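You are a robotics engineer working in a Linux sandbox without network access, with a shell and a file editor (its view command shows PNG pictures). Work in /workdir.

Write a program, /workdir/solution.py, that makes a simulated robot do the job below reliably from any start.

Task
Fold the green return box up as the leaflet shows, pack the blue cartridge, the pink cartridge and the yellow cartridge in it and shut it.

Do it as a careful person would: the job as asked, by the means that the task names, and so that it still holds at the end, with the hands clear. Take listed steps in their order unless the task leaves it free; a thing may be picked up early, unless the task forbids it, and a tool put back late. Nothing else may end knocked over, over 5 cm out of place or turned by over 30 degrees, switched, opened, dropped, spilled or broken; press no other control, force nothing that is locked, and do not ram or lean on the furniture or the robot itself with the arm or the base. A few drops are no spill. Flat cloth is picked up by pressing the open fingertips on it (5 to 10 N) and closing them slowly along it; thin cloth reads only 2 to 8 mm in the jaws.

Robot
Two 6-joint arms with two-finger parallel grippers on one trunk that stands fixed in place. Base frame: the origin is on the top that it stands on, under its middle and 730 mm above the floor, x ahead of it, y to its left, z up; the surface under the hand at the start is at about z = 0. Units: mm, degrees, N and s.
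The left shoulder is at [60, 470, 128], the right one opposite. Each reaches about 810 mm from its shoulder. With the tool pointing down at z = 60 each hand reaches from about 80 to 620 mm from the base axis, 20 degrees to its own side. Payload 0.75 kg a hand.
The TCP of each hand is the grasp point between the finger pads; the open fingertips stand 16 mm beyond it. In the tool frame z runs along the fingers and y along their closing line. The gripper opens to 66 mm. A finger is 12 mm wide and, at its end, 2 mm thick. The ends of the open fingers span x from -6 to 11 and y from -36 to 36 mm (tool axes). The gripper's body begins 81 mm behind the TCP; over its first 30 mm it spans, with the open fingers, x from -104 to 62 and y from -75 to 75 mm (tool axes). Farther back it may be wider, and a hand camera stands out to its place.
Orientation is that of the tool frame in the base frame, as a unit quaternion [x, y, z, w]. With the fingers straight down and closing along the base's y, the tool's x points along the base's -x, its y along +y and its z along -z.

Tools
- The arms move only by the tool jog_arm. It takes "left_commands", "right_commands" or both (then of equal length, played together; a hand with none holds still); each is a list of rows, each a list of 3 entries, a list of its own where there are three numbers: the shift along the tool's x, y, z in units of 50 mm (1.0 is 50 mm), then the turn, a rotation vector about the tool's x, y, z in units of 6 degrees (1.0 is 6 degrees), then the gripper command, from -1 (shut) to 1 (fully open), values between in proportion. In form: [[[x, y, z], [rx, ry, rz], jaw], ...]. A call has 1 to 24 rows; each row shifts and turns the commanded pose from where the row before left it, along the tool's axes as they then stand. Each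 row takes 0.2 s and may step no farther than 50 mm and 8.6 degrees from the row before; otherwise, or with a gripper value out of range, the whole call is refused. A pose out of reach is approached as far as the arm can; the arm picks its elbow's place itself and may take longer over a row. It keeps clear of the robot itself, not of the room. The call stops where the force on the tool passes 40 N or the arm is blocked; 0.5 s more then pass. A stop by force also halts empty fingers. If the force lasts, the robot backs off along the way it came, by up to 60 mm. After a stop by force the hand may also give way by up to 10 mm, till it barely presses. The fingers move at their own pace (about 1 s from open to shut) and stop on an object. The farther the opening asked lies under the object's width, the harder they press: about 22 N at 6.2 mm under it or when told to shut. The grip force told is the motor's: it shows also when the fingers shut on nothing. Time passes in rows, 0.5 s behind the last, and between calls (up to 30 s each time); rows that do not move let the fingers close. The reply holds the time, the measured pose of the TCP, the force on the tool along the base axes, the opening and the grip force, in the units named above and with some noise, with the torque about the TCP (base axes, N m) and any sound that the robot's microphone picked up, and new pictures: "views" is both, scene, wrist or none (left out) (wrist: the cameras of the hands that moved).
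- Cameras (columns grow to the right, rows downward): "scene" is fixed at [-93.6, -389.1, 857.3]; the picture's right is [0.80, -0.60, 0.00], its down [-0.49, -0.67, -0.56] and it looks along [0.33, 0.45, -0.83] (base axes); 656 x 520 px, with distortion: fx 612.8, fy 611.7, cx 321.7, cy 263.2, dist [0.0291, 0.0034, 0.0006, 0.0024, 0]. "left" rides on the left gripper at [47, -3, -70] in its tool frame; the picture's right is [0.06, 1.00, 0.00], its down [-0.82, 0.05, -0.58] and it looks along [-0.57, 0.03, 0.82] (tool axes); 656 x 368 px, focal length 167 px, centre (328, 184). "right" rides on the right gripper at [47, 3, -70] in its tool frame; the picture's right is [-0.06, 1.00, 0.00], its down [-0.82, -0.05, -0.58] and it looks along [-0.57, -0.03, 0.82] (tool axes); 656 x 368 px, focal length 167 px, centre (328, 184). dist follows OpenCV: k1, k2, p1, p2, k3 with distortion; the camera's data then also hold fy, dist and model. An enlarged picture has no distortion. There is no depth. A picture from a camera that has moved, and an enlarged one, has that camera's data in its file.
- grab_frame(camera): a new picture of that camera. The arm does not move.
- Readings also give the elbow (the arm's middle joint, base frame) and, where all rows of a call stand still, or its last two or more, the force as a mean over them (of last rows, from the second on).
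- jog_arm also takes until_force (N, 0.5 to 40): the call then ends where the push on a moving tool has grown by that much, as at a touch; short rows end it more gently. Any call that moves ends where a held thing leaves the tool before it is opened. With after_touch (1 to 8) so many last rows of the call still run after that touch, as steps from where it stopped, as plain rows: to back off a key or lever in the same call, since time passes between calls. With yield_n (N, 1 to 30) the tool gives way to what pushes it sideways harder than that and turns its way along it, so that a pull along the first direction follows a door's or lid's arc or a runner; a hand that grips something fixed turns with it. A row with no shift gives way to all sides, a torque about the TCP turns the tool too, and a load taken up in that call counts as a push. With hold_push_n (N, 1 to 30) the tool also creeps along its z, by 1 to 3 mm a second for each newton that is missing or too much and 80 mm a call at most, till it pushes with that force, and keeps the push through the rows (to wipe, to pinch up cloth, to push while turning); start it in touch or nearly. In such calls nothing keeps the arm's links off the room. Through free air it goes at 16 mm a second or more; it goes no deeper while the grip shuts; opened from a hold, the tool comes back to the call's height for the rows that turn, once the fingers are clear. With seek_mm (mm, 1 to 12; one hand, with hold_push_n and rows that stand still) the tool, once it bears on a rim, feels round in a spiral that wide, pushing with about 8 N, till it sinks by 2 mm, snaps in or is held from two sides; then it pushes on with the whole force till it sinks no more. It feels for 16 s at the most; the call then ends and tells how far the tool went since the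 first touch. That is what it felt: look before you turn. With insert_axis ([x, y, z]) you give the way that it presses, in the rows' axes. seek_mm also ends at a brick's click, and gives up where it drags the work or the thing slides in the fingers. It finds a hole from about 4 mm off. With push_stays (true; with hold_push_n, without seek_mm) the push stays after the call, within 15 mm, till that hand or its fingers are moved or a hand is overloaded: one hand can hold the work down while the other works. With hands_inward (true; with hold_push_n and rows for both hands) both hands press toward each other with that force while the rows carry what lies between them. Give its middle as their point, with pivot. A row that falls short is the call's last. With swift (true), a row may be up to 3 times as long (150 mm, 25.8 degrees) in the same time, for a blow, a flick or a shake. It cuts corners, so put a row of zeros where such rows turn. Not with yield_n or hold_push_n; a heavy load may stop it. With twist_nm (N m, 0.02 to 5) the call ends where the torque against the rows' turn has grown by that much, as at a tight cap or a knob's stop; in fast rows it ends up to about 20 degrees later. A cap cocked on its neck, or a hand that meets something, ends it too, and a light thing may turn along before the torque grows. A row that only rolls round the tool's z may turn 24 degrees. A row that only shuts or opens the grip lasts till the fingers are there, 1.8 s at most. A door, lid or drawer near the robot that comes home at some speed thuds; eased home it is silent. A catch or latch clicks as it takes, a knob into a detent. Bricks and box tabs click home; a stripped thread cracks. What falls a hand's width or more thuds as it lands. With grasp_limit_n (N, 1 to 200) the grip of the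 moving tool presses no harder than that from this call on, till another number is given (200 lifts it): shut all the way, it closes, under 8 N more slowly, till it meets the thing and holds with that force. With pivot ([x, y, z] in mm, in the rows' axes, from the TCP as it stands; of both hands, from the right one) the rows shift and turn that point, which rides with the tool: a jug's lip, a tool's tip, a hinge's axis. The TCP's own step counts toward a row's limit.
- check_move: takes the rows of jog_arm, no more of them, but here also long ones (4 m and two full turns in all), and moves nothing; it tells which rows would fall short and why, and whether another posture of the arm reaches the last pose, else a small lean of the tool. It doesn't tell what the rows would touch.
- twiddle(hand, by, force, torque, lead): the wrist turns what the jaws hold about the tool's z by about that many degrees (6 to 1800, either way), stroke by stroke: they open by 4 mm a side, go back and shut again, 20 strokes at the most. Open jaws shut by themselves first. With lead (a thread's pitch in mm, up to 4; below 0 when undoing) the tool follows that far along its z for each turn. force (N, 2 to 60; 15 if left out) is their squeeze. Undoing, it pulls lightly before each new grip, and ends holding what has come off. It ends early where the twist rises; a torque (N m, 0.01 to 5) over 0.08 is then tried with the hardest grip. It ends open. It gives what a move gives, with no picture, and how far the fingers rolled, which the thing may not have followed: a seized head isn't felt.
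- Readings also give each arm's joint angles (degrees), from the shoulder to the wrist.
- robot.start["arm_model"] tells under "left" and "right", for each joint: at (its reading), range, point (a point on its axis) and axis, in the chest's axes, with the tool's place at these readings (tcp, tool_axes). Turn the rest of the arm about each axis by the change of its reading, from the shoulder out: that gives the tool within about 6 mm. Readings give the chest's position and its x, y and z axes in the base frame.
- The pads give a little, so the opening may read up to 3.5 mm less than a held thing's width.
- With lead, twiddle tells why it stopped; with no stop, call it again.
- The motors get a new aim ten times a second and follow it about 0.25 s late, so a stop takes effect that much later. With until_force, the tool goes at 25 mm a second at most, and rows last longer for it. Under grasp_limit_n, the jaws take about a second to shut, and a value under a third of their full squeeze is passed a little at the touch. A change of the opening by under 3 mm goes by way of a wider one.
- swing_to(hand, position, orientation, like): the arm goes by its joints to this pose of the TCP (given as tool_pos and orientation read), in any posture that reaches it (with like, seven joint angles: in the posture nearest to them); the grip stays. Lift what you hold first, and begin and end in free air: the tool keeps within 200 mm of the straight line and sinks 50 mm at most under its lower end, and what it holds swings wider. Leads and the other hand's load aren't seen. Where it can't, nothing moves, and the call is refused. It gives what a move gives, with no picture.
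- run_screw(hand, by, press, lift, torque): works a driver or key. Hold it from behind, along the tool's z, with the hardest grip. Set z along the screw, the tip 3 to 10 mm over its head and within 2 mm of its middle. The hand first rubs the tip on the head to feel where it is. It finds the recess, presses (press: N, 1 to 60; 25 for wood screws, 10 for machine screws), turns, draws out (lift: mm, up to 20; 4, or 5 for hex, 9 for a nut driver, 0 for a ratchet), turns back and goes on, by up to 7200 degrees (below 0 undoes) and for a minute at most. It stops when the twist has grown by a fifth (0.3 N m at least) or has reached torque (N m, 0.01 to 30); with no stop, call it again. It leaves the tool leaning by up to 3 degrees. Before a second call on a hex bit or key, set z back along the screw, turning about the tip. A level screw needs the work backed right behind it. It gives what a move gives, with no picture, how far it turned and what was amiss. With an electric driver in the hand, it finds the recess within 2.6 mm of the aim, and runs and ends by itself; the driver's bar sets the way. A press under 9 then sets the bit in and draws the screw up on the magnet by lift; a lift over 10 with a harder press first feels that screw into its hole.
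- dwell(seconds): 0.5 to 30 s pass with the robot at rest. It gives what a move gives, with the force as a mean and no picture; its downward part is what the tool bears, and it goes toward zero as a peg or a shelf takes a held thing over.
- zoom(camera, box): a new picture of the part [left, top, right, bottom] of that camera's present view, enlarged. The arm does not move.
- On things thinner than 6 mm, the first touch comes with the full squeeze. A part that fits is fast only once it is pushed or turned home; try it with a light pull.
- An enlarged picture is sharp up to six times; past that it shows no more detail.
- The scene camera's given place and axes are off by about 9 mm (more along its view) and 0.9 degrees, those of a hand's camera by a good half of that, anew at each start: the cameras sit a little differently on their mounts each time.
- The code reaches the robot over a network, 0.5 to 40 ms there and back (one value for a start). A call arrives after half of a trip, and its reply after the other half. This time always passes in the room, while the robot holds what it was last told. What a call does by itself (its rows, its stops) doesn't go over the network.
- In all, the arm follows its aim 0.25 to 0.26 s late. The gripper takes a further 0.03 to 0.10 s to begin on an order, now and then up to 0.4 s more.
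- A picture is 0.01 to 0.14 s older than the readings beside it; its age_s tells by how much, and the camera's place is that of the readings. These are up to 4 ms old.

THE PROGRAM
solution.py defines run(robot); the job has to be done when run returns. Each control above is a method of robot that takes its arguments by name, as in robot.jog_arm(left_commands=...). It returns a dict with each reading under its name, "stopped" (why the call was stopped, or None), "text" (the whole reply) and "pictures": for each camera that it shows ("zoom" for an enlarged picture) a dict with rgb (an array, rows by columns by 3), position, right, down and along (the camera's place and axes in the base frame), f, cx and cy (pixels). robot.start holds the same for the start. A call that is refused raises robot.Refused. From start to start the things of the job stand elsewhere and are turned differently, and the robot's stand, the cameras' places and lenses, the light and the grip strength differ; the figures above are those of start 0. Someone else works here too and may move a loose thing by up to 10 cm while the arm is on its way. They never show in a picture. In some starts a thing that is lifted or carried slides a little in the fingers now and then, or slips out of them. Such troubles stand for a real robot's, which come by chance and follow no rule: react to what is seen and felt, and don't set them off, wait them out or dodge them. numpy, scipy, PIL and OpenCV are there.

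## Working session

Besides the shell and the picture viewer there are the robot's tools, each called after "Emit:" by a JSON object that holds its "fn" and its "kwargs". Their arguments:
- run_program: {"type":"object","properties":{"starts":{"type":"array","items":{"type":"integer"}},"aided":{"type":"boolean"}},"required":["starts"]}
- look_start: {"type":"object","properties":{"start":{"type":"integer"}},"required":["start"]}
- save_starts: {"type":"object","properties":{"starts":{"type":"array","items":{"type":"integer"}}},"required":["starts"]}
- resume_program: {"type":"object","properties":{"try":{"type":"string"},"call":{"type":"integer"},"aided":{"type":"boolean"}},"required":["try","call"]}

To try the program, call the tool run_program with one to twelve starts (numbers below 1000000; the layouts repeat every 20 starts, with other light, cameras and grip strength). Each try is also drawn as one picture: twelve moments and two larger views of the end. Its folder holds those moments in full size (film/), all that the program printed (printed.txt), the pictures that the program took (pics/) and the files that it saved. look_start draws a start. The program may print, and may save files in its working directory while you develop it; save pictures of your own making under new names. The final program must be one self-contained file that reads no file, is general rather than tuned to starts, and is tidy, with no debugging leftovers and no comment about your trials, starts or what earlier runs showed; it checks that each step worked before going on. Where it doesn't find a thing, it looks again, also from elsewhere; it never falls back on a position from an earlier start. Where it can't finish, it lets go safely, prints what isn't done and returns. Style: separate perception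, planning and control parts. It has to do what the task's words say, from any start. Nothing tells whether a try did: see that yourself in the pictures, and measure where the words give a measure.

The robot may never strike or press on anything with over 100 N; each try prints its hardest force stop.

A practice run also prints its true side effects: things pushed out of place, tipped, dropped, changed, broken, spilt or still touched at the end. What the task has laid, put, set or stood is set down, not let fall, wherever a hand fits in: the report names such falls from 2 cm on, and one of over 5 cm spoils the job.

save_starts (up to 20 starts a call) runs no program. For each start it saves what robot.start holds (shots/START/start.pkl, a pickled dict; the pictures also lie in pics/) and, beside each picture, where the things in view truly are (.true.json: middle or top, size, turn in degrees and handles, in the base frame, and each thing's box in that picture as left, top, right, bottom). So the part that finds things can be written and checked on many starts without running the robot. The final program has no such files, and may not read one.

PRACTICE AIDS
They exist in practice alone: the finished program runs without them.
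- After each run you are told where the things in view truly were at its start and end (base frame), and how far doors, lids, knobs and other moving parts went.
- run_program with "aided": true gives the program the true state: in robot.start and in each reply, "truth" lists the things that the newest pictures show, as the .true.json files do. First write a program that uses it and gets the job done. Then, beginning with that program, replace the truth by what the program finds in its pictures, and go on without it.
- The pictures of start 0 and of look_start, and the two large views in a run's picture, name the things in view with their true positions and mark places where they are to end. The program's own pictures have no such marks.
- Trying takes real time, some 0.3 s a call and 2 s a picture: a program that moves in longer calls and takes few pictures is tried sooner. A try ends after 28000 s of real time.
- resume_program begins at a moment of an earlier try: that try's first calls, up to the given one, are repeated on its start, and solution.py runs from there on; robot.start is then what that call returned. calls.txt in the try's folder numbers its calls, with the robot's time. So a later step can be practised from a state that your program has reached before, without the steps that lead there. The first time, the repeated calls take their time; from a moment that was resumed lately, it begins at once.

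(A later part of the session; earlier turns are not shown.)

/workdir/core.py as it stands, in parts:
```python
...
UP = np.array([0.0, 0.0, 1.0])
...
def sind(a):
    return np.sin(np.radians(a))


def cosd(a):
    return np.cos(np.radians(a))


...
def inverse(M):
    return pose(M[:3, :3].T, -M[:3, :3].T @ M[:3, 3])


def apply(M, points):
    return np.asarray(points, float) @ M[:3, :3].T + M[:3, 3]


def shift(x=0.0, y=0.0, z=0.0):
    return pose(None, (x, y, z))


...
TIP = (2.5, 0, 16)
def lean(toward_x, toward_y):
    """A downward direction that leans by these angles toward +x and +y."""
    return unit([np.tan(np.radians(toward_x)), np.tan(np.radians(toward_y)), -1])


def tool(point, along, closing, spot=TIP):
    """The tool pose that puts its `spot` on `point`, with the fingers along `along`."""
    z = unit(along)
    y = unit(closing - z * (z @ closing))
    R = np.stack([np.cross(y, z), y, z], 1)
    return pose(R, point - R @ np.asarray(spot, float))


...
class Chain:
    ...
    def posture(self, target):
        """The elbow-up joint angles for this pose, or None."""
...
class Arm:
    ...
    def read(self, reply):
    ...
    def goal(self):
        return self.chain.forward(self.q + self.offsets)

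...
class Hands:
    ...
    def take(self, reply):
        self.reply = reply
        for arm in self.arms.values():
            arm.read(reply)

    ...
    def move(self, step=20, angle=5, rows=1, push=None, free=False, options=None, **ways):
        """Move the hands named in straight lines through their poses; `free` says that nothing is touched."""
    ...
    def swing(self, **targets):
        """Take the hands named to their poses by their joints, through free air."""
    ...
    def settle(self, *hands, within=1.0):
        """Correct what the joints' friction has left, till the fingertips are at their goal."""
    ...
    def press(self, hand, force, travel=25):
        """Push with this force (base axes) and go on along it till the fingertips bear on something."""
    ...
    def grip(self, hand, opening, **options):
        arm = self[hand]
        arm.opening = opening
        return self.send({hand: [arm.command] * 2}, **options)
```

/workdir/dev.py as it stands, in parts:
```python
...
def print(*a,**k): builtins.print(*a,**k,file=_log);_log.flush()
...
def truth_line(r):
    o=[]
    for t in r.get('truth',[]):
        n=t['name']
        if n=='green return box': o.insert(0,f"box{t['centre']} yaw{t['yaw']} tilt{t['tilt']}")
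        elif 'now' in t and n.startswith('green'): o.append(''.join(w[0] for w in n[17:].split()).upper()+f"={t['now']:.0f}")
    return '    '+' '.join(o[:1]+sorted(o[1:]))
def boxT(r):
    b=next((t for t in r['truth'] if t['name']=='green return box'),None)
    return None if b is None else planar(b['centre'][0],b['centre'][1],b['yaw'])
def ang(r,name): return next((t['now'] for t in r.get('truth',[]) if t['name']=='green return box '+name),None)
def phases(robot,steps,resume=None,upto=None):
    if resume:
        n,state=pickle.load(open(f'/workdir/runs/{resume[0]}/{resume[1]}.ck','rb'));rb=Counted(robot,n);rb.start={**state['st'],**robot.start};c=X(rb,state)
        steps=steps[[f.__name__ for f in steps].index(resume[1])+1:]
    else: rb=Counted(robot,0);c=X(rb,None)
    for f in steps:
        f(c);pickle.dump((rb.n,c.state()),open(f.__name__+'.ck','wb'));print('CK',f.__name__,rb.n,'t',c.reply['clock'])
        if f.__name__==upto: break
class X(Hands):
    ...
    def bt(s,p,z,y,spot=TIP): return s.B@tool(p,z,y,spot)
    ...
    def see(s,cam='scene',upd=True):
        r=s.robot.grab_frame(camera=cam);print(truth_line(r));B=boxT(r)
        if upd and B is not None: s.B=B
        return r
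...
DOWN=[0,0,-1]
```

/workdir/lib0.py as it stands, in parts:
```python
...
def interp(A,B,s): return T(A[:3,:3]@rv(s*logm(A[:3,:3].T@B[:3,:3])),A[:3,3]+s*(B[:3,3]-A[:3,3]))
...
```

```bash
cd /workdir; ./lg
```

```text
78.5 10 55 touch[78.7 4.3 144.6 1.4] 0.1 w60.9[80.9 4.2 141.8 1.5]2.6 w56.9[83.4 4.2 140.2 1.5]7
 w56.1[83.6 4.2 139.7 4.3]3 w56.1[83.6 4.3 139.7 7.4]5.9 w56[83.5 4.5 139. 12.2]10.8 | box[201, 60, 2] yaw-3 tilt0 RS=1
78.5 16 50 touch[78.7 4.4 144.2 1.3] 0.9 w60.2[81.7 4.1 141.8 1.4]2.2 w53.5[85.7 4.2 139.1 1.7]9.2
 w53.5[85.5 4.4 139. 4.4]3.9 w53.5[85.4 4.4 138.8 7.3]6.9 w53.5[85.2 4.7 138.2 12.2]11.9 | box[199, 60, 2] yaw-3 tilt0
81 14 50 touch[80.7 4.4 146.5 1.5] 0.3 w60.8[82.7 4.3 143.4 1.4]2 w51.6[87.9 4.2 139.4 1.7]6.7
 w51.6[87.7 4.4 139.3 4.3]2.9 w51.5[87.7 4.8 139.1 7.5]5.9 w51.5[87.5 5.2 138.5 12.3]10.8 | box[198, 60, 2] yaw-2 tilt0 RS=1
78 14 50 touch[77.2 6.4 143.1 1.6] 1 w59.6[81.3 5.6 140.8 1.4]0.9 w50.2[87.5 4.9 137.6 1.5]1.2
 w49.8[87.8 4.5 137.6 4. ]0 w49.9[87.6 4.4 137.5 6.9]0 w49.7[87.6 4.6 136.9 11.1]0 | box[194, 61, 2] yaw-2 tilt0
78 22 45 touch[77.7 4.2 143.6 1.4] 0 w61.6[79.3 4.1 140.9 1.3]5.8 w50.8[86.3 4.3 137.1 2.1]18.4
 w49.2[87.6 4.7 136.8 4.7]4.1 w49.2[87.2 5. 136.3 7.6]7.1 w49.2[87.1 5.9 135.9 12.5]11.6 | box[189, 62, 2] yaw-2 tilt0 RS=1
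78.5 14 40 touch[78.6 5.3 144. 1.6] 0.7 w60[84. 4.4 143.9 1.3]0.5 w42.3[94.2 4.1 136.4 1.8]7.3
 w42.3[94.3 4.2 136.6 3.8]0 w40[94.7 4.2 134.6 5.9]0 w39.8[94.7 4.4 134.1 9.5]0 | box[187, 61, 2] yaw-1 tilt0
CK rs 138 t 136.2
```

```bash
cd /workdir
cat > f1.py <<'E'
def tips(c,h):
    a=c[h];return apply(inverse(c.B)@a.actual,[(2.5,-a.width/2,16),(2.5,a.width/2,16)])
def pick(c,h,mk):
    """flip with the more central j6"""
    best=None
    for f in(1,-1):
        q=c[h].chain.posture(mk(f))
        if q is not None and(best is None or abs(q[5])<best[0]): best=(abs(q[5]),f)
    return best[1]
def pry(c,h,P,d,w,angle,name):
    a=c[h];P=np.array(P,float);d=np.array(d,float);a.opening=66
    M=lambda p,t,op,f:c.bt(p,-UP*cosd(t)+d*sind(t),f*d,(2.5,-f*op/2,16))
    f=pick(c,h,lambda f:M(P,0,66,f))
    p=P+d*(w+3.5-66)
    c.swing(**{h:M(p+UP*70,0,66,f)})
    c.move(**{h:M(p+UP*15,-2.8,66,f)},free=True,step=12);c.move(**{h:M(p+UP*8,-2.8,66,f)},step=3,free=True);c.settle(h)
    c.move(**{h:M(p+UP*4,-2.8,66,f)},step=2,rows=3);c.press(h,[0,0,-14]);t=tips(c,h)[::f];o=f'pry {name} f{f} {t.ravel()}'
    c.grip(h,w-3.5);t=tips(c,h)[::f];o+=f' w{a.width} F{c.reply[h+"_grasp_force"]}'
    p=t[0];wd=a.width
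    c.move(**{h:[M(p,t,wd,f) for t in np.linspace(0,angle,10)]});o+=f' -> {ang(c.reply,name)}'
    c.grip(h,66);c.move(**{h:shift(z=3)@a.goal},push={h:[0,0,0]},rows=2);c.move(**{h:M(p+UP*50,10,wd,f)});print(o,'rest',ang(c.reply,name));c.see()
def hold(c,x,y=-35,op=66,F=20):
    H=lambda z:c.bt([x,y,z],lean(0,35),[-1,0,0],(11,0,16))
    c['right'].opening=op
    c.swing(right=H(100));c.move(right=H(20),step=12,free=True);c.move(right=H(7),step=3,free=True)
    c.press('right',[0,0,-F])
def sweep(c,h,P,d,w,t0,t1,name,hold=0,tl=10):
    a=c[h];P=np.array(P,float)+UP*1.5;d=np.array(d,float);a.opening=66
    s=min(13,w*sind(t0)-2)
    def M(t,f,out=0,up=0):
        r=d*cosd(t)+UP*sind(t);n=-d*sind(t)+UP*cosd(t)
        z=-UP*cosd(tl)-d*sind(tl)
        if t<90-tl: return c.bt(P+r*(w-2)-n*1.5+d*out+UP*up,z,f*d,(2.5,f*34,16-s))
        return c.bt(P+r*(w-2-s)-n*2+d*out+UP*up,z,f*d,(2.5,f*33,16))
    f=pick(c,h,lambda f:M(t0,f))
    c.move(**{h:[shift(z=max(0,85-a.goal[2,3]))@a.goal,M(t0,f,9,75),M(t0,f,9,10)]},free=True);c.move(**{h:M(t0,f,9)},step=4,free=True);c.settle(h)
    ts=np.linspace(t0,t1,int((t1-t0)/6)+2)
    c.move(**{h:[M(t0,f,4)]+[M(t,f) for t in ts]});o=truth_line(c.reply)
    if hold: c.take(c.robot.dwell(seconds=hold))
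    c.move(**{h:[M(t,f) for t in np.linspace(t1,t1*.5,8)[1:]]+[M(t1*.5,f,8,0),M(t1*.5,f,8,40)]})
    print('sweep',t1,hold,o,'rest',ang(c.reply,name))
E
cat > e6.py <<'E'
def drag(c): pass
def pried(c):
    c.see();pry(c,'left',[81.5,0,0],[1,0,0],59,35,'right side');pry(c,'left',[-81.5,20,0],[-1,0,0],59,35,'left side')
def rs(c):
    c.swing(left=c.bt([110,30,100],DOWN,[1,0,0]));hold(c,-25,-40,50);c.see();n='right side'
    for t1,hd in[(100,0),(100,25),(100,0),(127,0),(150,0),(170,0)]:
        sweep(c,'left',[81.5,25,0],[1,0,0],59,ang(c.reply,n),t1,n,hd);c.see()
    c.take(c.robot.dwell(seconds=30));c.see()
def run(robot): phases(robot,[drag,pried,rs],('024_start13','drag'))
E
./mk f1.py e6.py
```

```text
(no output)
```

Emit:
{"fn": "resume_program", "kwargs": {"try": "runs/024_start13", "call": 22, "aided": true}}

```text
start 13: the program ran to its end; ended at 205 s after 88 calls; force stops 0; side effects: ink box is still touched; picture: runs/030_start13/film.png
truly, at the start (base frame, mm): green return box middle [295.0, 174.0, 2.0], turned -7.0 degrees; blue cartridge middle [189.0, -112.0, 8.0], turned 153.0 degrees; green return box inside top [295.0, 176.0, 3.0], turned -7.0 degrees; pink cartridge middle [448.0, -62.0, 8.0], turned 85.0 degrees; yellow cartridge middle [424.0, -152.0, 8.0], turned 16.0 degrees; green return box right side middle [404.0, 160.0, 2.0], turned to -0.0 degrees (shut 90.0, open 0.0); green return box right front ear middle [393.0, 73.0, 2.0], turned to -0.0 degrees (shut 90.0, open 0.0); green return box right back ear middle [415.0, 247.0, 2.0], turned to 0.0 degrees (shut 90.0, open 0.0); green return box front wall middle [283.0, 84.0, 2.0], turned to -0.0 degrees (shut 90.0, open 0.0); green return box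 back wall middle [306.0, 264.0, 2.0], turned to -0.0 degrees (shut 90.0, open 0.0); green return box wall top middle [279.0, 52.0, 2.0], turned to -0.0 degrees (shut 90.0, open 0.0); green return box inner wall middle [275.0, 20.0, 2.0], turned to -0.0 degrees (shut 90.0, open 0.0); green return box right lid wing middle [414.0, 340.0, 2.0], turned to 0.0 degrees (shut 90.0, open 0.0); green return box lid middle [316.0, 349.0, 2.0], turned to -0.0 degrees (shut 90.0, open 0.0); leaflet middle [598.0, 319.0, 133.0], turned -88.0 degrees; green return box left side middle [185.0, 187.0, 2.0], turned to -0.0 degrees (shut 90.0, open 0.0)
truly, at the end (base frame, mm): green return box middle [198.0, 61.0, 2.0], turned -3.0 degrees; blue cartridge middle [154.0, -188.0, 8.0], turned 174.0 degrees; green return box inside top [198.0, 63.0, 3.0], turned -3.0 degrees; pink cartridge middle [448.0, -62.0, 8.0], turned 85.0 degrees; yellow cartridge middle [424.0, -152.0, 8.0], turned 16.0 degrees; green return box front wall middle [193.0, -30.0, 2.0], turned to 0.0 degrees (shut 90.0, open 0.0); green return box wall top middle [192.0, -62.0, 2.0], turned to -0.0 degrees (shut 90.0, open 0.0); green return box right side middle [286.0, 57.0, 30.0], turned to 76.9 degrees (shut 90.0, open 0.0); green return box left front ear middle [83.0, -21.0, 2.0], turned to 0.2 degrees (shut 90.0, open 0.0); green return box left side middle [87.0, 66.0, 2.0], turned to 0.1 degrees (shut 90.0, open 0.0); green return box right back ear middle [293.0, 144.0, 29.0], turned to -6.3 degrees (shut 90.0, open 0.0); green return box inner wall middle [190.0, -94.0, 2.0], turned to -0.0 degrees (shut 90.0, open 0.0); green return box right front ear middle [285.0, -31.0, 29.0], turned to -6.3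 degrees (shut 90.0, open 0.0); green return box back wall middle [202.0, 152.0, 2.0], turned to 0.0 degrees (shut 90.0, open 0.0); green return box left back ear middle [91.0, 154.0, 2.0], turned to 0.1 degrees (shut 90.0, open 0.0); green return box right lid wing middle [304.0, 235.0, 2.0], turned to 0.0 degrees (shut 90.0, open 0.0)
truly, parts that move: green return box right side turns from 90 (shut) to 0 (open) degrees: -0 at the start, -0 to 143.7 on the way, 76.9 at the end; green return box right front ear turns from 90 (shut) to 0 (open) degrees: -0 at the start, -17.7 to 0.2 on the way, -6.3 at the end; green return box right back ear turns from 90 (shut) to 0 (open) degrees: 0 at the start, -17.7 to 0.3 on the way, -6.3 at the end; green return box front wall turns from 90 (shut) to 0 (open) degrees: -0 at the start, -0 to 0.3 on the way, 0 at the end; green return box back wall turns from 90 (shut) to 0 (open) degrees: -0 at the start, -0 to 0.1 on the way, 0 at the end; green return box wall top turns from 90 (shut) to 0 (open) degrees: -0 at the start, -0 to -0 on the way, -0 at the end; green return box inner wall turns from 90 (shut) to 0 (open) degrees: -0 at the start, -0 to -0 on the way, -0 at the end; green return box right lid wing turns from 90 (shut) to 0 (open) degrees: 0 at the start, 0 to 0.1 on the way, 0 at the end
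```

```bash
cd /workdir; ./lg
```

```text
 box[202, 60, 2] yaw-4 tilt0
pry right side f1 [77.7 -0.2 4.5 143.6 -0.7 1.6] w57.7 F5.1 -> 6.6 rest 6.6 | box[200, 60, 2] yaw-3 tilt0 RS=7
pry left side f-1 [-79. 22.6 5.2 -144.4 22.5 2.1] w57.3 F6 -> 0.1 rest 0.1 | box[199, 58, 2] yaw-3 tilt0 RS=7
CK pried 55 t 66.7 | box[199, 58, 2] yaw-3 tilt0 RS=7
sweep 100 0 box[199, 59, 2] yaw-3 tilt0 RS=8 rest 8.2 | box[199, 59, 2] yaw-3 tilt0 RS=8
sweep 100 25 box[198, 60, 2] yaw-3 tilt0 RS=98 rest 59.4 | box[198, 60, 2] yaw-3 tilt0 RS=59
sweep 100 0 box[198, 61, 2] yaw-3 tilt0 RS=93 rest 59.4 | box[198, 61, 2] yaw-3 tilt0 RS=59
sweep 127 0 box[198, 61, 2] yaw-3 tilt0 RS=119 rest 62.9 | box[198, 61, 2] yaw-3 tilt0 RS=63
sweep 150 0 box[198, 61, 2] yaw-3 tilt0 RBE=-3 RFE=-3 RS=137 rest 70.3 | box[198, 61, 2] yaw-3 tilt0 RBE=-1 RFE=-1 RS=70
sweep 170 0 box[198, 61, 1] yaw-3 tilt0 RBE=-18 RFE=-18 RS=144 rest 76.9 | box[198, 61, 2] yaw-3 tilt0 RBE=-6 RFE=-6 RS=77 | box[198, 61, 2] yaw-3 tilt0 RBE=-6 RFE=-6 RS=77
CK rs 110 t 204.6
```

```bash
cd /workdir; python - <<'E'
s=open('f1.py').read()
i=s.index('def pry');j=s.index('def hold')
s=s[:i]+'''def pry(c,h,P,d,w,angle,name,F=22,sq=7,wait=3):
    a=c[h];P=np.array(P,float);d=np.array(d,float);a.opening=66
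    M=lambda p,t,op,f:c.bt(p,-UP*cosd(t)+d*sind(t),f*d,(2.5,-f*op/2,16))
    f=pick(c,h,lambda f:M(P,0,66,f));T=lambda:tips(c,h)[::f]
    p=P+d*(w+3.5-66)
    c.swing(**{h:M(p+UP*70,0,66,f)})
    c.move(**{h:M(p+UP*20,-6,66,f)},free=True,step=12);c.move(**{h:M(p+UP*12,-6,66,f)},step=3,free=True);c.settle(h)
    c.move(**{h:M(p+UP*7.5,-6,66,f)},step=2,rows=3,push={h:[0,0,-7]});zo=T()[1,2];o=f'pry {name} f{f} {T().ravel()}'
    c.move(**{h:M(p+UP*(zo+2.8),0,66,f)},rows=4,push={h:[0,0,-F]});zi=T()[0,2];t=0
    for k in range(4):
        gap=T()[1,2]-zo-0.6
        if abs(gap)<0.3: break
        t-=np.degrees(gap/66)*.9;c.move(**{h:M(p+UP*zi,t,66,f)},rows=2)
    o+=f' k{k} {T().ravel()}'
    c.grip(h,w-sq);o+=f' w{a.width} F{c.reply[h+"_grasp_force"]}'
    p=apply(inverse(c.B)@a.goal,(2.5,-f*a.width/2,16));wd=a.width
    c.move(**{h:[M(p,t,wd,f) for t in np.linspace(t,angle,14)]});o+=f' -> {ang(c.reply,name)} w{a.width} F{c.reply[h+"_grasp_force"]} {T()[0]}'
    if wait: c.take(c.robot.dwell(seconds=wait))
    c.grip(h,66);c.move(**{h:shift(z=3)@a.goal},push={h:[0,0,0]},rows=2);c.move(**{h:M(p+UP*50,10,wd,f)});print(o,'rest',ang(c.reply,name));c.see()
'''+s[j:]
s=s.replace("if hold: c.take(c.robot.dwell(seconds=hold))","while hold>0: c.take(c.robot.dwell(seconds=min(hold,30)));hold-=30;o+='.'")
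open('f1.py','w').write(s)
E
cat > e6.py <<'E'
def drag(c): pass
def pried(c):
    c.see();pry(c,'left',[81.5,0,0],[1,0,0],59,40,'right side');pry(c,'left',[-81.5,20,0],[-1,0,0],59,40,'left side')
    c.swing(left=c.bt([0,120,150],DOWN,[1,0,0]))
    pry(c,'right',[0,-126.3,0],[0,-1,0],57.2,40,'inner wall')
def rs(c):
    c.swing(left=c.bt([110,30,100],DOWN,[1,0,0]));hold(c,-25,-40,50);c.see();n='right side'
    for t1,hd in[(133,0),(133,5),(133,15),(133,30),(133,60),(133,120)]:
        sweep(c,'left',[81.5,25,0],[1,0,0],59,ang(c.reply,n),t1,n,hd)
    c.see()
def run(robot): phases(robot,[drag,pried,rs],('024_start13','drag'))
E
./mk f1.py e6.py
```

```text
(no output)
```

Emit:
{"fn": "resume_program", "kwargs": {"try": "runs/024_start13", "call": 22, "aided": true}}

```text
start 13: the program ran to its end; ended at 424 s after 112 calls; force stops 0; side effects: ink box is still touched; picture: runs/031_start13/film.png
truly, at the start (base frame, mm): green return box middle [295.0, 174.0, 2.0], turned -7.0 degrees; blue cartridge middle [189.0, -112.0, 8.0], turned 153.0 degrees; green return box inside top [295.0, 176.0, 3.0], turned -7.0 degrees; pink cartridge middle [448.0, -62.0, 8.0], turned 85.0 degrees; yellow cartridge middle [424.0, -152.0, 8.0], turned 16.0 degrees; green return box right side middle [404.0, 160.0, 2.0], turned to -0.0 degrees (shut 90.0, open 0.0); green return box right front ear middle [393.0, 73.0, 2.0], turned to -0.0 degrees (shut 90.0, open 0.0); green return box right back ear middle [415.0, 247.0, 2.0], turned to 0.0 degrees (shut 90.0, open 0.0); green return box front wall middle [283.0, 84.0, 2.0], turned to -0.0 degrees (shut 90.0, open 0.0); green return box back wall middle [306.0, 264.0, 2.0], turned to -0.0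 degrees (shut 90.0, open 0.0); green return box wall top middle [279.0, 52.0, 2.0], turned to -0.0 degrees (shut 90.0, open 0.0); green return box inner wall middle [275.0, 20.0, 2.0], turned to -0.0 degrees (shut 90.0, open 0.0); green return box right lid wing middle [414.0, 340.0, 2.0], turned to 0.0 degrees (shut 90.0, open 0.0); green return box lid middle [316.0, 349.0, 2.0], turned to -0.0 degrees (shut 90.0, open 0.0); leaflet middle [598.0, 319.0, 133.0], turned -88.0 degrees; green return box left side middle [185.0, 187.0, 2.0], turned to -0.0 degrees (shut 90.0, open 0.0)
truly, at the end (base frame, mm): green return box middle [197.0, 67.0, 2.0], turned -3.0 degrees; blue cartridge middle [154.0, -188.0, 8.0], turned 174.0 degrees; green return box inside top [198.0, 69.0, 3.0], turned -3.0 degrees; pink cartridge middle [448.0, -62.0, 8.0], turned 85.0 degrees; yellow cartridge middle [424.0, -152.0, 8.0], turned 16.0 degrees; green return box front wall middle [192.0, -24.0, 2.0], turned to 0.1 degrees (shut 90.0, open 0.0); green return box right side middle [285.0, 62.0, 30.0], turned to 76.9 degrees (shut 90.0, open 0.0); green return box wall top middle [190.0, -56.0, 2.0], turned to -0.3 degrees (shut 90.0, open 0.0); green return box left side middle [88.0, 73.0, 10.0], turned to 17.6 degrees (shut 90.0, open 0.0); green return box left front ear middle [84.0, -14.0, 10.0], turned to 0.1 degrees (shut 90.0, open 0.0); green return box right back ear middle [290.0, 150.0, 30.0], turned to 0.2 degrees (shut 90.0, open 0.0); green return box inner wall middle [189.0, -87.0, 10.0], turned to 17.3 degrees (shut 90.0, open 0.0); green return box right front ear middle [280.0, -25.0, 30.0], turned to 0.2 degrees (shut 90.0, open 0.0); green return box back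 wall middle [203.0, 158.0, 2.0], turned to 0.0 degrees (shut 90.0, open 0.0); green return box left back ear middle [94.0, 161.0, 10.0], turned to 0.1 degrees (shut 90.0, open 0.0); green return box right lid wing middle [305.0, 240.0, 2.0], turned to 0.1 degrees (shut 90.0, open 0.0)
truly, parts that move: green return box right side turns from 90 (shut) to 0 (open) degrees: -0 at the start, -0 to 129.7 on the way, 76.9 at the end; green return box right front ear turns from 90 (shut) to 0 (open) degrees: -0 at the start, -0 to 0.4 on the way, 0.2 at the end; green return box right back ear turns from 90 (shut) to 0 (open) degrees: 0 at the start, 0 to 0.5 on the way, 0.2 at the end; green return box front wall turns from 90 (shut) to 0 (open) degrees: -0 at the start, -0.8 to 0.4 on the way, 0.1 at the end; green return box back wall turns from 90 (shut) to 0 (open) degrees: -0 at the start, -0 to 0.2 on the way, 0 at the end; green return box wall top turns from 90 (shut) to 0 (open) degrees: -0 at the start, -0.5 to 3.5 on the way, -0.3 at the end; green return box inner wall turns from 90 (shut) to 0 (open) degrees: -0 at the start, -0 to 39.6 on the way, 17.3 at the end; green return box right lid wing turns from 90 (shut) to 0 (open) degrees: 0 at the start, 0 to 0.1 on the way, 0.1 at the end
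```

```bash
cd /workdir; ./lg
```

```text
 box[202, 60, 2] yaw-4 tilt0
pry right side f1 [76.9 2. 8.2 142.4 2.2 1.7] k2 [76.6 2.5 4.1 142.6 2.6 2.5] w55.3 F9 -> 41.6 w54.8 F17.6 [80.2 1.8 5.3] rest 16.5 | box[195, 61, 2] yaw-5 tilt0 RS=16
pry left side f-1 [-78.8 21.3 9.3 -144. 21.2 2.6] k2 [-78.3 21.7 4.5 -144.1 22.2 3.1] w56.8 F15 -> 41.7 w54.6 F16.9 [-81.9 20.6 5.9] rest 17.4 | box[198, 59, 2] yaw-4 tilt0 LS=17 RS=16
pry inner wall f-1 [-1. -119.6 8.1 -1.6 -185.4 1.3] k1 [-1.4 -120.2 3.3 -1.5 -186.1 1.6] w53.1 F9.9 -> 39.4 w53 F9.8 [-1.3 -126. 5.3] rest 17.4 | box[198, 66, 2] yaw-4 tilt0 IW=17 LS=18 RS=17
CK pried 75 t 106.4 | box[198, 65, 2] yaw-4 tilt0 IW=17 LS=18 RS=17
sweep 133 0 box[198, 65, 2] yaw-4 tilt0 IW=17 LS=18 RS=127 rest 62.8
sweep 133 -25 box[198, 65, 2] yaw-4 tilt0 IW=17 LS=18 RS=124. rest 70.9
sweep 133 -15 box[198, 66, 2] yaw-4 tilt0 IW=17 LS=18 RS=123. rest 72.6
sweep 133 0 box[198, 66, 2] yaw-4 tilt0 IW=17 LS=18 RS=124. rest 72.9
sweep 133 0 box[198, 66, 2] yaw-4 tilt0 IW=17 LS=18 RS=129.. rest 76.9
sweep 133 0 box[198, 67, 2] yaw-3 tilt0 IW=17 LS=18 RS=125.... rest 76.9 | box[197, 67, 2] yaw-3 tilt0 IW=17 LS=18 RS=77
CK rs 134 t 424.4
```

```bash
cd /workdir
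python - <<'E'
import pickle,numpy as np
st=pickle.load(open('shots/13/start.pkl','rb'))
for h in('left','right'):
    m=st['arm_model'][h];print(h,m['range'],m['at']);print(np.round(m['point']).tolist());print(np.round(m['axis'],2).tolist(),m['tcp'])
E
```

```text
left [[-175.0, 175.0], [-104.0, 70.0], [0.0, 0.0], [2.0, 178.0], [-175.0, 175.0], [-105.0, 126.0], [-175.0, 175.0]] [43.53, 18.79, 0.0, 69.08, 0.04, 93.38, 43.22]
[[60.0, 470.0, -48.0], [60.0, 470.0, 0.0], [60.0, 470.0, 0.0], [171.0, 365.0, 265.0], [316.0, 227.0, 272.0], [388.0, 158.0, 276.0], [387.0, 160.0, 171.0]]
[[0.0, 0.0, -1.0], [0.69, 0.72, 0.0], [0.0, 0.0, 0.0], [0.69, 0.72, 0.0], [-0.72, 0.69, -0.04], [0.69, 0.72, -0.0], [0.02, -0.01, 1.0]] [385.1, 161.0, 76.3]
right [[-175.0, 175.0], [-104.0, 70.0], [0.0, 0.0], [2.0, 178.0], [-175.0, 175.0], [-105.0, 126.0], [-175.0, 175.0]] [50.95, 10.37, 0.0, 81.15, -0.02, 89.78, 50.5]
[[60.0, -470.0, -48.0], [60.0, -470.0, 0.0], [60.0, -470.0, 0.0], [131.0, -383.0, 284.0], [257.0, -227.0, 279.0], [320.0, -150.0, 276.0], [318.0, -152.0, 172.0]]
[[0.0, 0.0, 1.0], [-0.78, 0.63, 0.0], [0.0, 0.0, 0.0], [-0.78, 0.63, 0.0], [0.63, 0.78, -0.03], [-0.78, 0.63, -0.0], [-0.01, -0.02, -1.0]] [317.2, -153.2, 76.7]
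```

View /workdir/runs/031_start13/film.png

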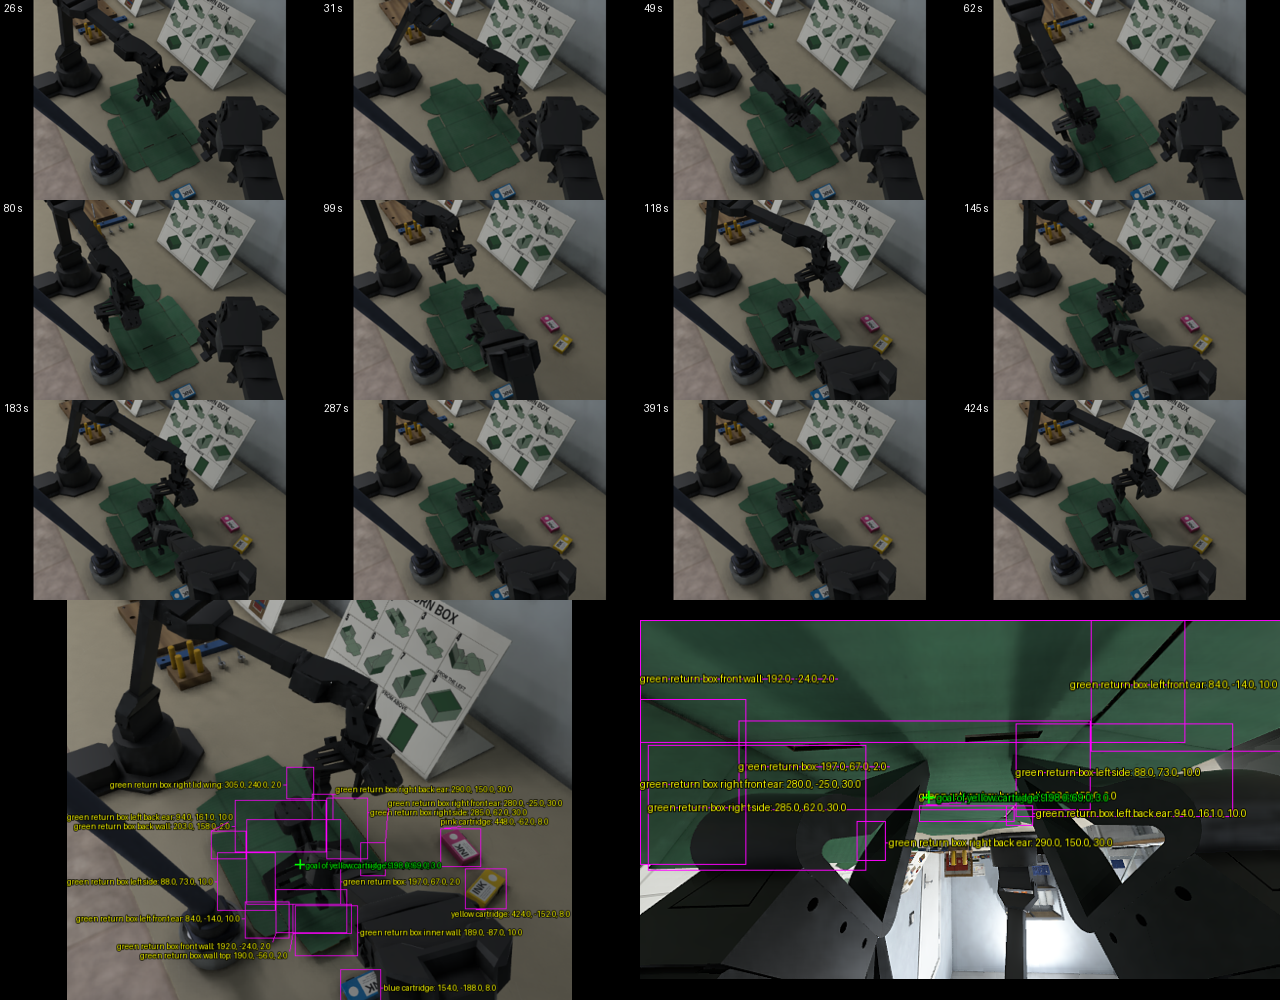

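```bash
cd /workdir; cat > f2.py <<'E'
def holdh(c,h,x,y,op=50,F=20,tl=35):
    g=1 if h=='right' else -1
    H=lambda z:c.bt([x,y,z],lean(0,g*tl),[-g,0,0],(11,0,16))
    c[h].opening=op
    c.swing(**{h:H(110)});c.move(**{h:H(20)},step=12,free=True);c.move(**{h:H(7)},step=3,free=True)
    c.press(h,[0,0,-F])
def rise(c,h,z=110):
    a=c[h];c.move(**{h:shift(z=4)@a.goal},push={h:[0,0,0]},rows=2);c.move(**{h:shift(z=max(0,z-apply(a.goal,TIP)[2]))@a.goal},free=True)
def park(c,h):
    rise(c,h);g=1 if h=='right' else -1
    c.swing(**{h:tool([220,-g*260,200],lean(0,g*20),[-g,0,0])})
SN={1:'right',-1:'left'};EN={1:'back',-1:'front'}
def ear(c,h,s,e,phi=145,wait=6):
    a=c[h];name=f'{SN[s]} {EN[e]} ear';th=min(ang(c.reply,SN[s]+' side') or 82,82)
    U=np.array([s*cosd(th),0,sind(th)]);N=np.array([-s*sind(th),0,cosd(th)]);H=np.array([s*81.5,e*58.3,1.5])
    def M(p,u=41):
        D=np.array([0,e,0])*cosd(p)+N*sind(p);return c.bt(H+U*u+D*38,-U,np.cross(-U,D))
    a.opening=34;c.swing(**{h:M(0,100)});c.move(**{h:M(0)},step=10,free=True);c.settle(h)
    c.grip(h,0,grasp_limit_n=8);o=f'{name} w{a.width}'
    c.move(**{h:[M(p) for p in np.linspace(0,phi,22)[1:]]},angle=8);o+=truth_line(c.reply)
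    c.take(c.robot.dwell(seconds=wait))
    c.move(**{h:[M(p) for p in np.linspace(phi,88,9)[1:]]},angle=8);c.grip(h,22,grasp_limit_n=200);c.move(**{h:M(88,100)})
    print(o,'rest',ang(c.reply,name))
def chain(al,ga,r):
    e=lambda b:np.array([0,-cosd(b),sind(b)]);n=lambda b:np.array([0,sind(b),cosd(b)])
    return np.array([0,-61.5,1.5])+58.2*e(al)+6.6*e(al+ga/2)+r*e(al+ga)-1.5*n(al+ga)
def roll(c,h):
    a=c[h];g0=ang(c.reply,'inner wall');s=12;a.opening=0
    def M(al,ga,op,t=None,out=0,up=0):
        b=al+ga;t=np.interp(b,[90,215],[35,0]) if t is None else t
        z=lean(0,t);d=np.array([0,-out,up])
        if b<77: return c.bt(chain(al,ga,55)+d,z,[0,f,0],(2.5,f*(op/2+1+s*.4),16-s))
        return c.bt(chain(al,ga,55-s/cosd(22))+d,z,[0,f,0],(2.5,f*(op/2+np.interp(b,[150,200],[1,0])),16))
    f=1;q1=a.chain.posture(M(0,g0,0));f=-1;q2=a.chain.posture(M(0,g0,0));f=1 if q2 is None or(q1 is not None and abs(q1[5])<abs(q2[5])) else -1
    c.swing(**{h:M(0,g0,0,out=10,up=80)});c.move(**{h:M(0,g0,0,out=10,up=10)},free=True);c.move(**{h:M(0,g0,0,out=10)},step=4,free=True);c.settle(h)
    c.move(**{h:M(0,g0,0)},step=3)
    for al,ga,op in[(8,30,0),(15,38,0),(30,52,0),(50,65,0),(70,80,0),(85,90,0),(90,100,48),(90,115,48),(90,130,42),(90,145,34),(90,160,24),(90,172,14),(90,180,0)]:
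        if op>a.opening:
            a.opening=op;c.move(**{h:M(*last,op)},rows=6)
        a.opening=op;c.move(**{h:M(al,ga,max(op,9.6) if ga>170 else op)},step=6,rows=3);last=al,ga;print(al,ga,a.width,c.reply[h+'_grasp_force'],a.miss,truth_line(c.reply))
        if ga in(65,90,130): c.see(upd=False)
    c.grip(h,0);print(a.width);c.see();c.grip(h,30);rise(c,h);c.see()
E
cat > e7.py <<'E'
def drag(c): pass
def sides(c):
    c.see();pry(c,'left',[81.5,0,0],[1,0,0],59,40,'right side');pry(c,'left',[-81.5,20,0],[-1,0,0],59,40,'left side')
    c.swing(left=c.bt([110,30,100],DOWN,[1,0,0]))
    for s in(1,-1):
        holdh(c,'right',-20*s,-40);c.see();n=SN[s]+' side'
        sweep(c,'left',[81.5*s,25,0],[s,0,0],59,ang(c.reply,n),170,n,8);rise(c,'left');rise(c,'right',40)
    c.see()
def ears(c):
    holdh(c,'right',0,-110)
    for s in(1,-1): ear(c,'left',s,1)
    park(c,'right');c.see();holdh(c,'left',0,120);c.see()
    for s in(1,-1): ear(c,'right',s,-1)
    park(c,'left');c.see()
def iw(c):
    pry(c,'right',[0,-126.3,0],[0,-1,0],57.2,40,'inner wall');holdh(c,'left',0,95);c.see()
def front(c): roll(c,'right')
def run(robot): phases(robot,[drag,sides,ears,iw,front],('024_start13','drag'))
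E
./mk f1.py f2.py e7.py
```

```text
(no output)
```

Emit:
{"fn": "resume_program", "kwargs": {"try": "runs/024_start13", "call": 22, "aided": true}}

```text
start 13: the program ran to its end; ended at 353 s after 187 calls; force stops 3, the hardest at 58 N; side effects: ink box back is still touched; picture: runs/032_start13/film.png
truly, at the start (base frame, mm): green return box middle [295.0, 174.0, 2.0], turned -7.0 degrees; blue cartridge middle [189.0, -112.0, 8.0], turned 153.0 degrees; green return box inside top [295.0, 176.0, 3.0], turned -7.0 degrees; pink cartridge middle [448.0, -62.0, 8.0], turned 85.0 degrees; yellow cartridge middle [424.0, -152.0, 8.0], turned 16.0 degrees; green return box right side middle [404.0, 160.0, 2.0], turned to -0.0 degrees (shut 90.0, open 0.0); green return box right front ear middle [393.0, 73.0, 2.0], turned to -0.0 degrees (shut 90.0, open 0.0); green return box right back ear middle [415.0, 247.0, 2.0], turned to 0.0 degrees (shut 90.0, open 0.0); green return box front wall middle [283.0, 84.0, 2.0], turned to -0.0 degrees (shut 90.0, open 0.0); green return box back wall middle [306.0, 264.0, 2.0], turned to -0.0 degrees (shut 90.0, open 0.0); green return box wall top middle [279.0, 52.0, 2.0], turned to -0.0 degrees (shut 90.0, open 0.0); green return box inner wall middle [275.0, 20.0, 2.0], turned to -0.0 degrees (shut 90.0, open 0.0); green return box right lid wing middle [414.0, 340.0, 2.0], turned to 0.0 degrees (shut 90.0, open 0.0); green return box lid middle [316.0, 349.0, 2.0], turned to -0.0 degrees (shut 90.0, open 0.0); leaflet middle [598.0, 319.0, 133.0], turned -88.0 degrees; green return box left side middle [185.0, 187.0, 2.0], turned to -0.0 degrees (shut 90.0, open 0.0)
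truly, at the end (base frame, mm): green return box middle [218.0, 30.0, 2.0], turned -4.0 degrees; blue cartridge middle [154.0, -188.0, 8.0], turned 174.0 degrees; green return box inside top [219.0, 31.0, 3.0], turned -4.0 degrees; pink cartridge middle [448.0, -62.0, 8.0], turned 85.0 degrees; yellow cartridge middle [424.0, -152.0, 8.0], turned 16.0 degrees; green return box back wall middle [224.0, 120.0, 2.0], turned to 0.0 degrees (shut 90.0, open 0.0); green return box right back ear middle [278.0, 86.0, 34.0], turned to 85.9 degrees (shut 90.0, open 0.0); green return box lid middle [229.0, 206.0, 2.0], turned to 0.0 degrees (shut 90.0, open 0.0); green return box left back ear middle [123.0, 119.0, 28.0], turned to -32.7 degrees (shut 90.0, open 0.0); green return box left side middle [134.0, 35.0, 31.0], turned to 83.3 degrees (shut 90.0, open 0.0); green return box left lid wing middle [132.0, 214.0, 2.0], turned to 0.2 degrees (shut 90.0, open 0.0); green return box right side middle [303.0, 24.0, 30.0], turned to 83.0 degrees (shut 90.0, open 0.0); green return box right lid wing middle [327.0, 202.0, 2.0], turned to 0.2 degrees (shut 90.0, open 0.0); green return box front wall middle [213.0, -61.0, 2.0], turned to -0.0 degrees (shut 90.0, open 0.0); green return box right front ear middle [316.0, -58.0, 28.0], turned to -38.6 degrees (shut 90.0, open 0.0); green return box wall top middle [211.0, -93.0, 2.0], turned to -0.1 degrees (shut 90.0, open 0.0)
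truly, parts that move: green return box right side turns from 90 (shut) to 0 (open) degrees: -0 at the start, -0 to 159.1 on the way, 83 at the end; green return box right front ear turns from 90 (shut) to 0 (open) degrees: -0 at the start, -71.7 to 0.3 on the way, -38.6 at the end; green return box right back ear turns from 90 (shut) to 0 (open) degrees: 0 at the start, -71.6 to 147.4 on the way, 85.9 at the end; green return box front wall turns from 90 (shut) to 0 (open) degrees: -0 at the start, -0.6 to 0.7 on the way, -0 at the end; green return box back wall turns from 90 (shut) to 0 (open) degrees: -0 at the start, -0.7 to 2.7 on the way, 0 at the end; green return box wall top turns from 90 (shut) to 0 (open) degrees: -0 at the start, -0.3 to 1.3 on the way, -0.1 at the end; green return box inner wall turns from 90 (shut) to 0 (open) degrees: -0 at the start, -0 to 0.8 on the way, 0.1 at the end; green return box right lid wing turns from 90 (shut) to 0 (open) degrees: 0 at the start, 0 to 0.3 on the way, 0.2 at the end
```

```bash
cd /workdir; ./lg
```

```text
 box[202, 60, 2] yaw-4 tilt0
pry right side f1 [78.6 1. 8.4 144.2 0.7 1.5] k1 [78.4 1.1 4.1 144.4 1.2 1.9] w55.5 F12.2 -> 42.7 w54.7 F16.8 [81.2 0.3 5.6] rest 17.8 | box[196, 61, 2] yaw-4 tilt0 RS=18
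pry left side f-1 [-78.4 20.8 9.2 -143.7 20.8 2.3] k2 [-78.2 21.6 4.4 -143.9 22.1 2.7] w55.8 F12.4 -> 42.2 w54.6 F17.4 [-80.9 21.2 5.9] rest 19.4 | box[200, 59, 2] yaw-3 tilt0 LS=19 RS=18 | box[200, 60, 2] yaw-4 tilt0 LS=19 RS=18
sweep 170 -22 box[200, 60, 1] yaw-4 tilt0 LS=19 RBE=-18 RFE=-18 RS=144. rest 93.2 | box[200, 60, 2] yaw-4 tilt0 LS=19 RBE=-38 RFE=-38 RS=93
sweep 170 -22 box[200, 60, 1] yaw-4 tilt0 LBE=-25 LFE=-25 LS=147 RBE=-38 RFE=-38 RS=93. rest 94 | box[200, 61, 2] yaw-4 tilt0 LBE=-40 LFE=-41 LS=94 RBE=-38 RFE=-38 RS=93
CK sides 97 t 151.5
right back ear w2.3 box[200, 62, 2] yaw-4 tilt1 BW=-1 FW=1 LFE=-40 LS=94 RBE=147 RFE=-38 RS=84 WT=1 rest 86.4
 CUT stopped in row 6 (left hand): the force on the tool passed its limit at 48 N (the readings are from after the stop); the commanded pose is now the measured one []
left back ear w0 box[215, 26, 2] yaw-5 tilt0 LBE=-32 LFE=-40 LS=82 RBE=86 RFE=-38 RS=83 WT=1 rest -32.5 | box[215, 25, 2] yaw-4 tilt0 LBE=-32 LFE=-42 LS=83 RBE=86 RS=83 | box[215, 25, 2] yaw-4 tilt0 LBE=-32 LFE=-41 LS=83 RBE=86 RS=83
right front ear w0.1 box[216, 24, 2] yaw-4 tilt1 LBE=-32 RBE=86 RFE=-40 RS=80 WT=1 rest -40.2
left front ear w0 box[216, 24, 2] yaw-4 tilt0 LBE=-33 LFE=-45 LS=83 RBE=86 WT=1 rest -44.6 | box[216, 23, 2] yaw-4 tilt0 LBE=-33 LFE=-41 LS=83 RBE=86 RFE=-39 RS=83 WT=1
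CK ears 161 t 287.6
pry inner wall f-1 [-0.1 -120.8 8.1 0. -186.1 1.2] k1 [0.4 -121.4 3.8 0.2 -187. 1.9] w52.9 F9.4 -> 0.4 w48.2 F0 [0.3 -128.3 4.4] rest 0.4 | box[217, 30, 2] yaw-4 tilt0 LFE=-41 LS=83 RBE=86 RFE=-39 RS=83 | box[218, 29, 2] yaw-4 tilt0 LBE=-33 LS=83 RBE=86 RS=83
CK iw 182 t 320.9
 CUT stopped in row 3 (right hand): the force on the tool passed its limit at 58 N (the readings are from after the stop); the commanded pose is now the measured one []
 CUT stopped in row 5 (right hand): the force on the tool passed its limit at 54 N (the readings are from after the stop); the commanded pose is now the measured one []
8 30 0 0 [-0.4 -1. -4.4] box[218, 30, 2] yaw-4 tilt0 LBE=-33 LS=83 RBE=86 RS=83
15 38 0 0 [-0.4 0.6 -4.8] box[218, 30, 2] yaw-4 tilt0 LBE=-33 LS=83 RBE=86 RS=83
30 52 0 0 [-1.4 -0.1 -5.1] box[218, 30, 2] yaw-4 tilt0 LBE=-33 LS=83 RBE=86 RFE=-39 RS=83
50 65 0 0 [-2.2 1.5 -5.7] box[218, 30, 2] yaw-4 tilt0 LBE=-33 LS=83 RBE=86 RFE=-39 RS=83 | box[218, 30, 2] yaw-4 tilt0 LBE=-33 LS=83 RBE=86 RFE=-39 RS=83
70 80 0 0 [-1.1 1.3 -6.3] box[218, 30, 2] yaw-4 tilt0 LBE=-33 LS=83 RBE=86 RFE=-39 RS=83
85 90 0 0 [-1.1 0.5 -6.4] box[218, 30, 2] yaw-4 tilt0 LBE=-33 LS=83 RBE=86 RFE=-39 RS=83 | box[218, 30, 2] yaw-4 tilt0 LBE=-33 LS=83 RBE=86 RFE=-39 RS=83
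90 100 47.9 0.1 [-1.1 0. -5.9] box[218, 30, 2] yaw-4 tilt0 LBE=-33 LFE=-41 LS=83 RBE=86 RFE=-39 RS=83
90 115 47.9 0.1 [-2.2 0.2 -6. ] box[218, 30, 2] yaw-4 tilt0 LBE=-33 LFE=-41 LS=83 RBE=86 RFE=-39 RS=83
90 130 41.8 0.1 [-1.5 -0.1 -6.3] box[218, 30, 2] yaw-4 tilt0 LBE=-33 LFE=-41 LS=83 RBE=86 RFE=-39 RS=83 | box[218, 30, 2] yaw-4 tilt0 LBE=-33 LFE=-41 LS=83 RBE=86 RFE=-39 RS=83
90 145 33.8 0 [-1.1 -1.1 -4. ] box[218, 30, 2] yaw-4 tilt0 LBE=-33 LFE=-41 LS=83 RBE=86 RFE=-39 RS=83
90 160 23.9 0.2 [-2.7 -1.2 -4.6] box[218, 30, 2] yaw-4 tilt0 LBE=-33 LFE=-41 LS=83 RBE=86 RFE=-39 RS=83
90 172 14 0.1 [-1.9 -1.1 -6.4] box[218, 30, 2] yaw-4 tilt0 LBE=-33 LFE=-41 LS=83 RBE=86 RFE=-39 RS=83
90 180 0.1 24.3 [-1.7 -1.6 -6.4] box[218, 30, 2] yaw-4 tilt0 LBE=-33 LFE=-41 LS=83 RBE=86 RFE=-39 RS=83
0.1 | box[218, 30, 2] yaw-4 tilt0 LBE=-33 LFE=-41 LS=83 RBE=86 RFE=-39 RS=83 | box[218, 30, 2] yaw-4 tilt0 LBE=-33 LS=83 RBE=86 RFE=-39 RS=83
CK front 209 t 352.5
```

```bash
cd /workdir
cat > e8.py <<'E'
def drag(c): pass
def pt(c,h,P,d,w,name,hh,sq,F,first):
    a=c[h];P=np.array(P,float);d=np.array(d,float);a.opening=66
    M=lambda p,t,op,f:c.bt(p,-UP*cosd(t)+d*sind(t),f*d,(2.5,-f*op/2,16))
    f=pick(c,h,lambda f:M(P,0,66,f));T=lambda:tips(c,h)[::f]
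    p=P+d*(w+3.5-66)
    if first: c.swing(**{h:M(p+UP*70,0,66,f)})
    c.move(**{h:M(p+UP*14,-6,66,f)},free=True,step=6);c.settle(h)
    c.move(**{h:M(p+UP*7.5,-6,66,f)},step=2,rows=3,push={h:[0,0,-7]});zo=T()[1,2]
    c.move(**{h:M(p+UP*(zo+2.8),0,66,f)},rows=4,push={h:[0,0,-F]});zi=T()[0,2];t=0
    for k in range(4):
        gap=T()[1,2]-zo-hh
        if abs(gap)<0.2: break
        t-=np.degrees(gap/66)*.9;c.move(**{h:M(p+UP*zi,t,66,f)},rows=2)
    z=lambda:f'{T()[0,2]-zo:.1f}/{T()[1,2]-zo:.1f}'
    o=f'{hh} {sq} {F}: {z()}'
    c.grip(h,w-sq);o+=f' w{a.width} F{c.reply[h+"_grasp_force"]} {z()}'
    p=apply(inverse(c.B)@a.goal,(2.5,-f*a.width/2,16));wd=a.width
    for dt in(2,7):
        c.move(**{h:M(p,t+dt,wd,f)},rows=2);o+=f' -> {z()} {ang(c.reply,name)} w{a.width}'
    c.move(**{h:M(p,t-.5,wd,f)},rows=3)
    c.grip(h,66);c.move(**{h:shift(z=10)@a.goal},push={h:[0,0,0]},rows=2);print(o,'rest',ang(c.reply,name));c.B=boxT(c.reply)
def st(c):
    c.see();first=True
    for rep in range(2):
      for hh,sq,F in[(.2,7,22),(.6,7,22),(1,7,22),(1.4,7,22),(.6,4,22),(1,4,22),(.2,10,22),(.6,10,22),(.6,7,14)]:
        pt(c,'right',[0,-126.3,0],[0,-1,0],57.2,'inner wall',hh,sq,F,first);first=False
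def run(robot): phases(robot,[drag,st],('024_start13','drag'))
E
./mk f1.py f2.py e8.py
```

```text
(no output)
```

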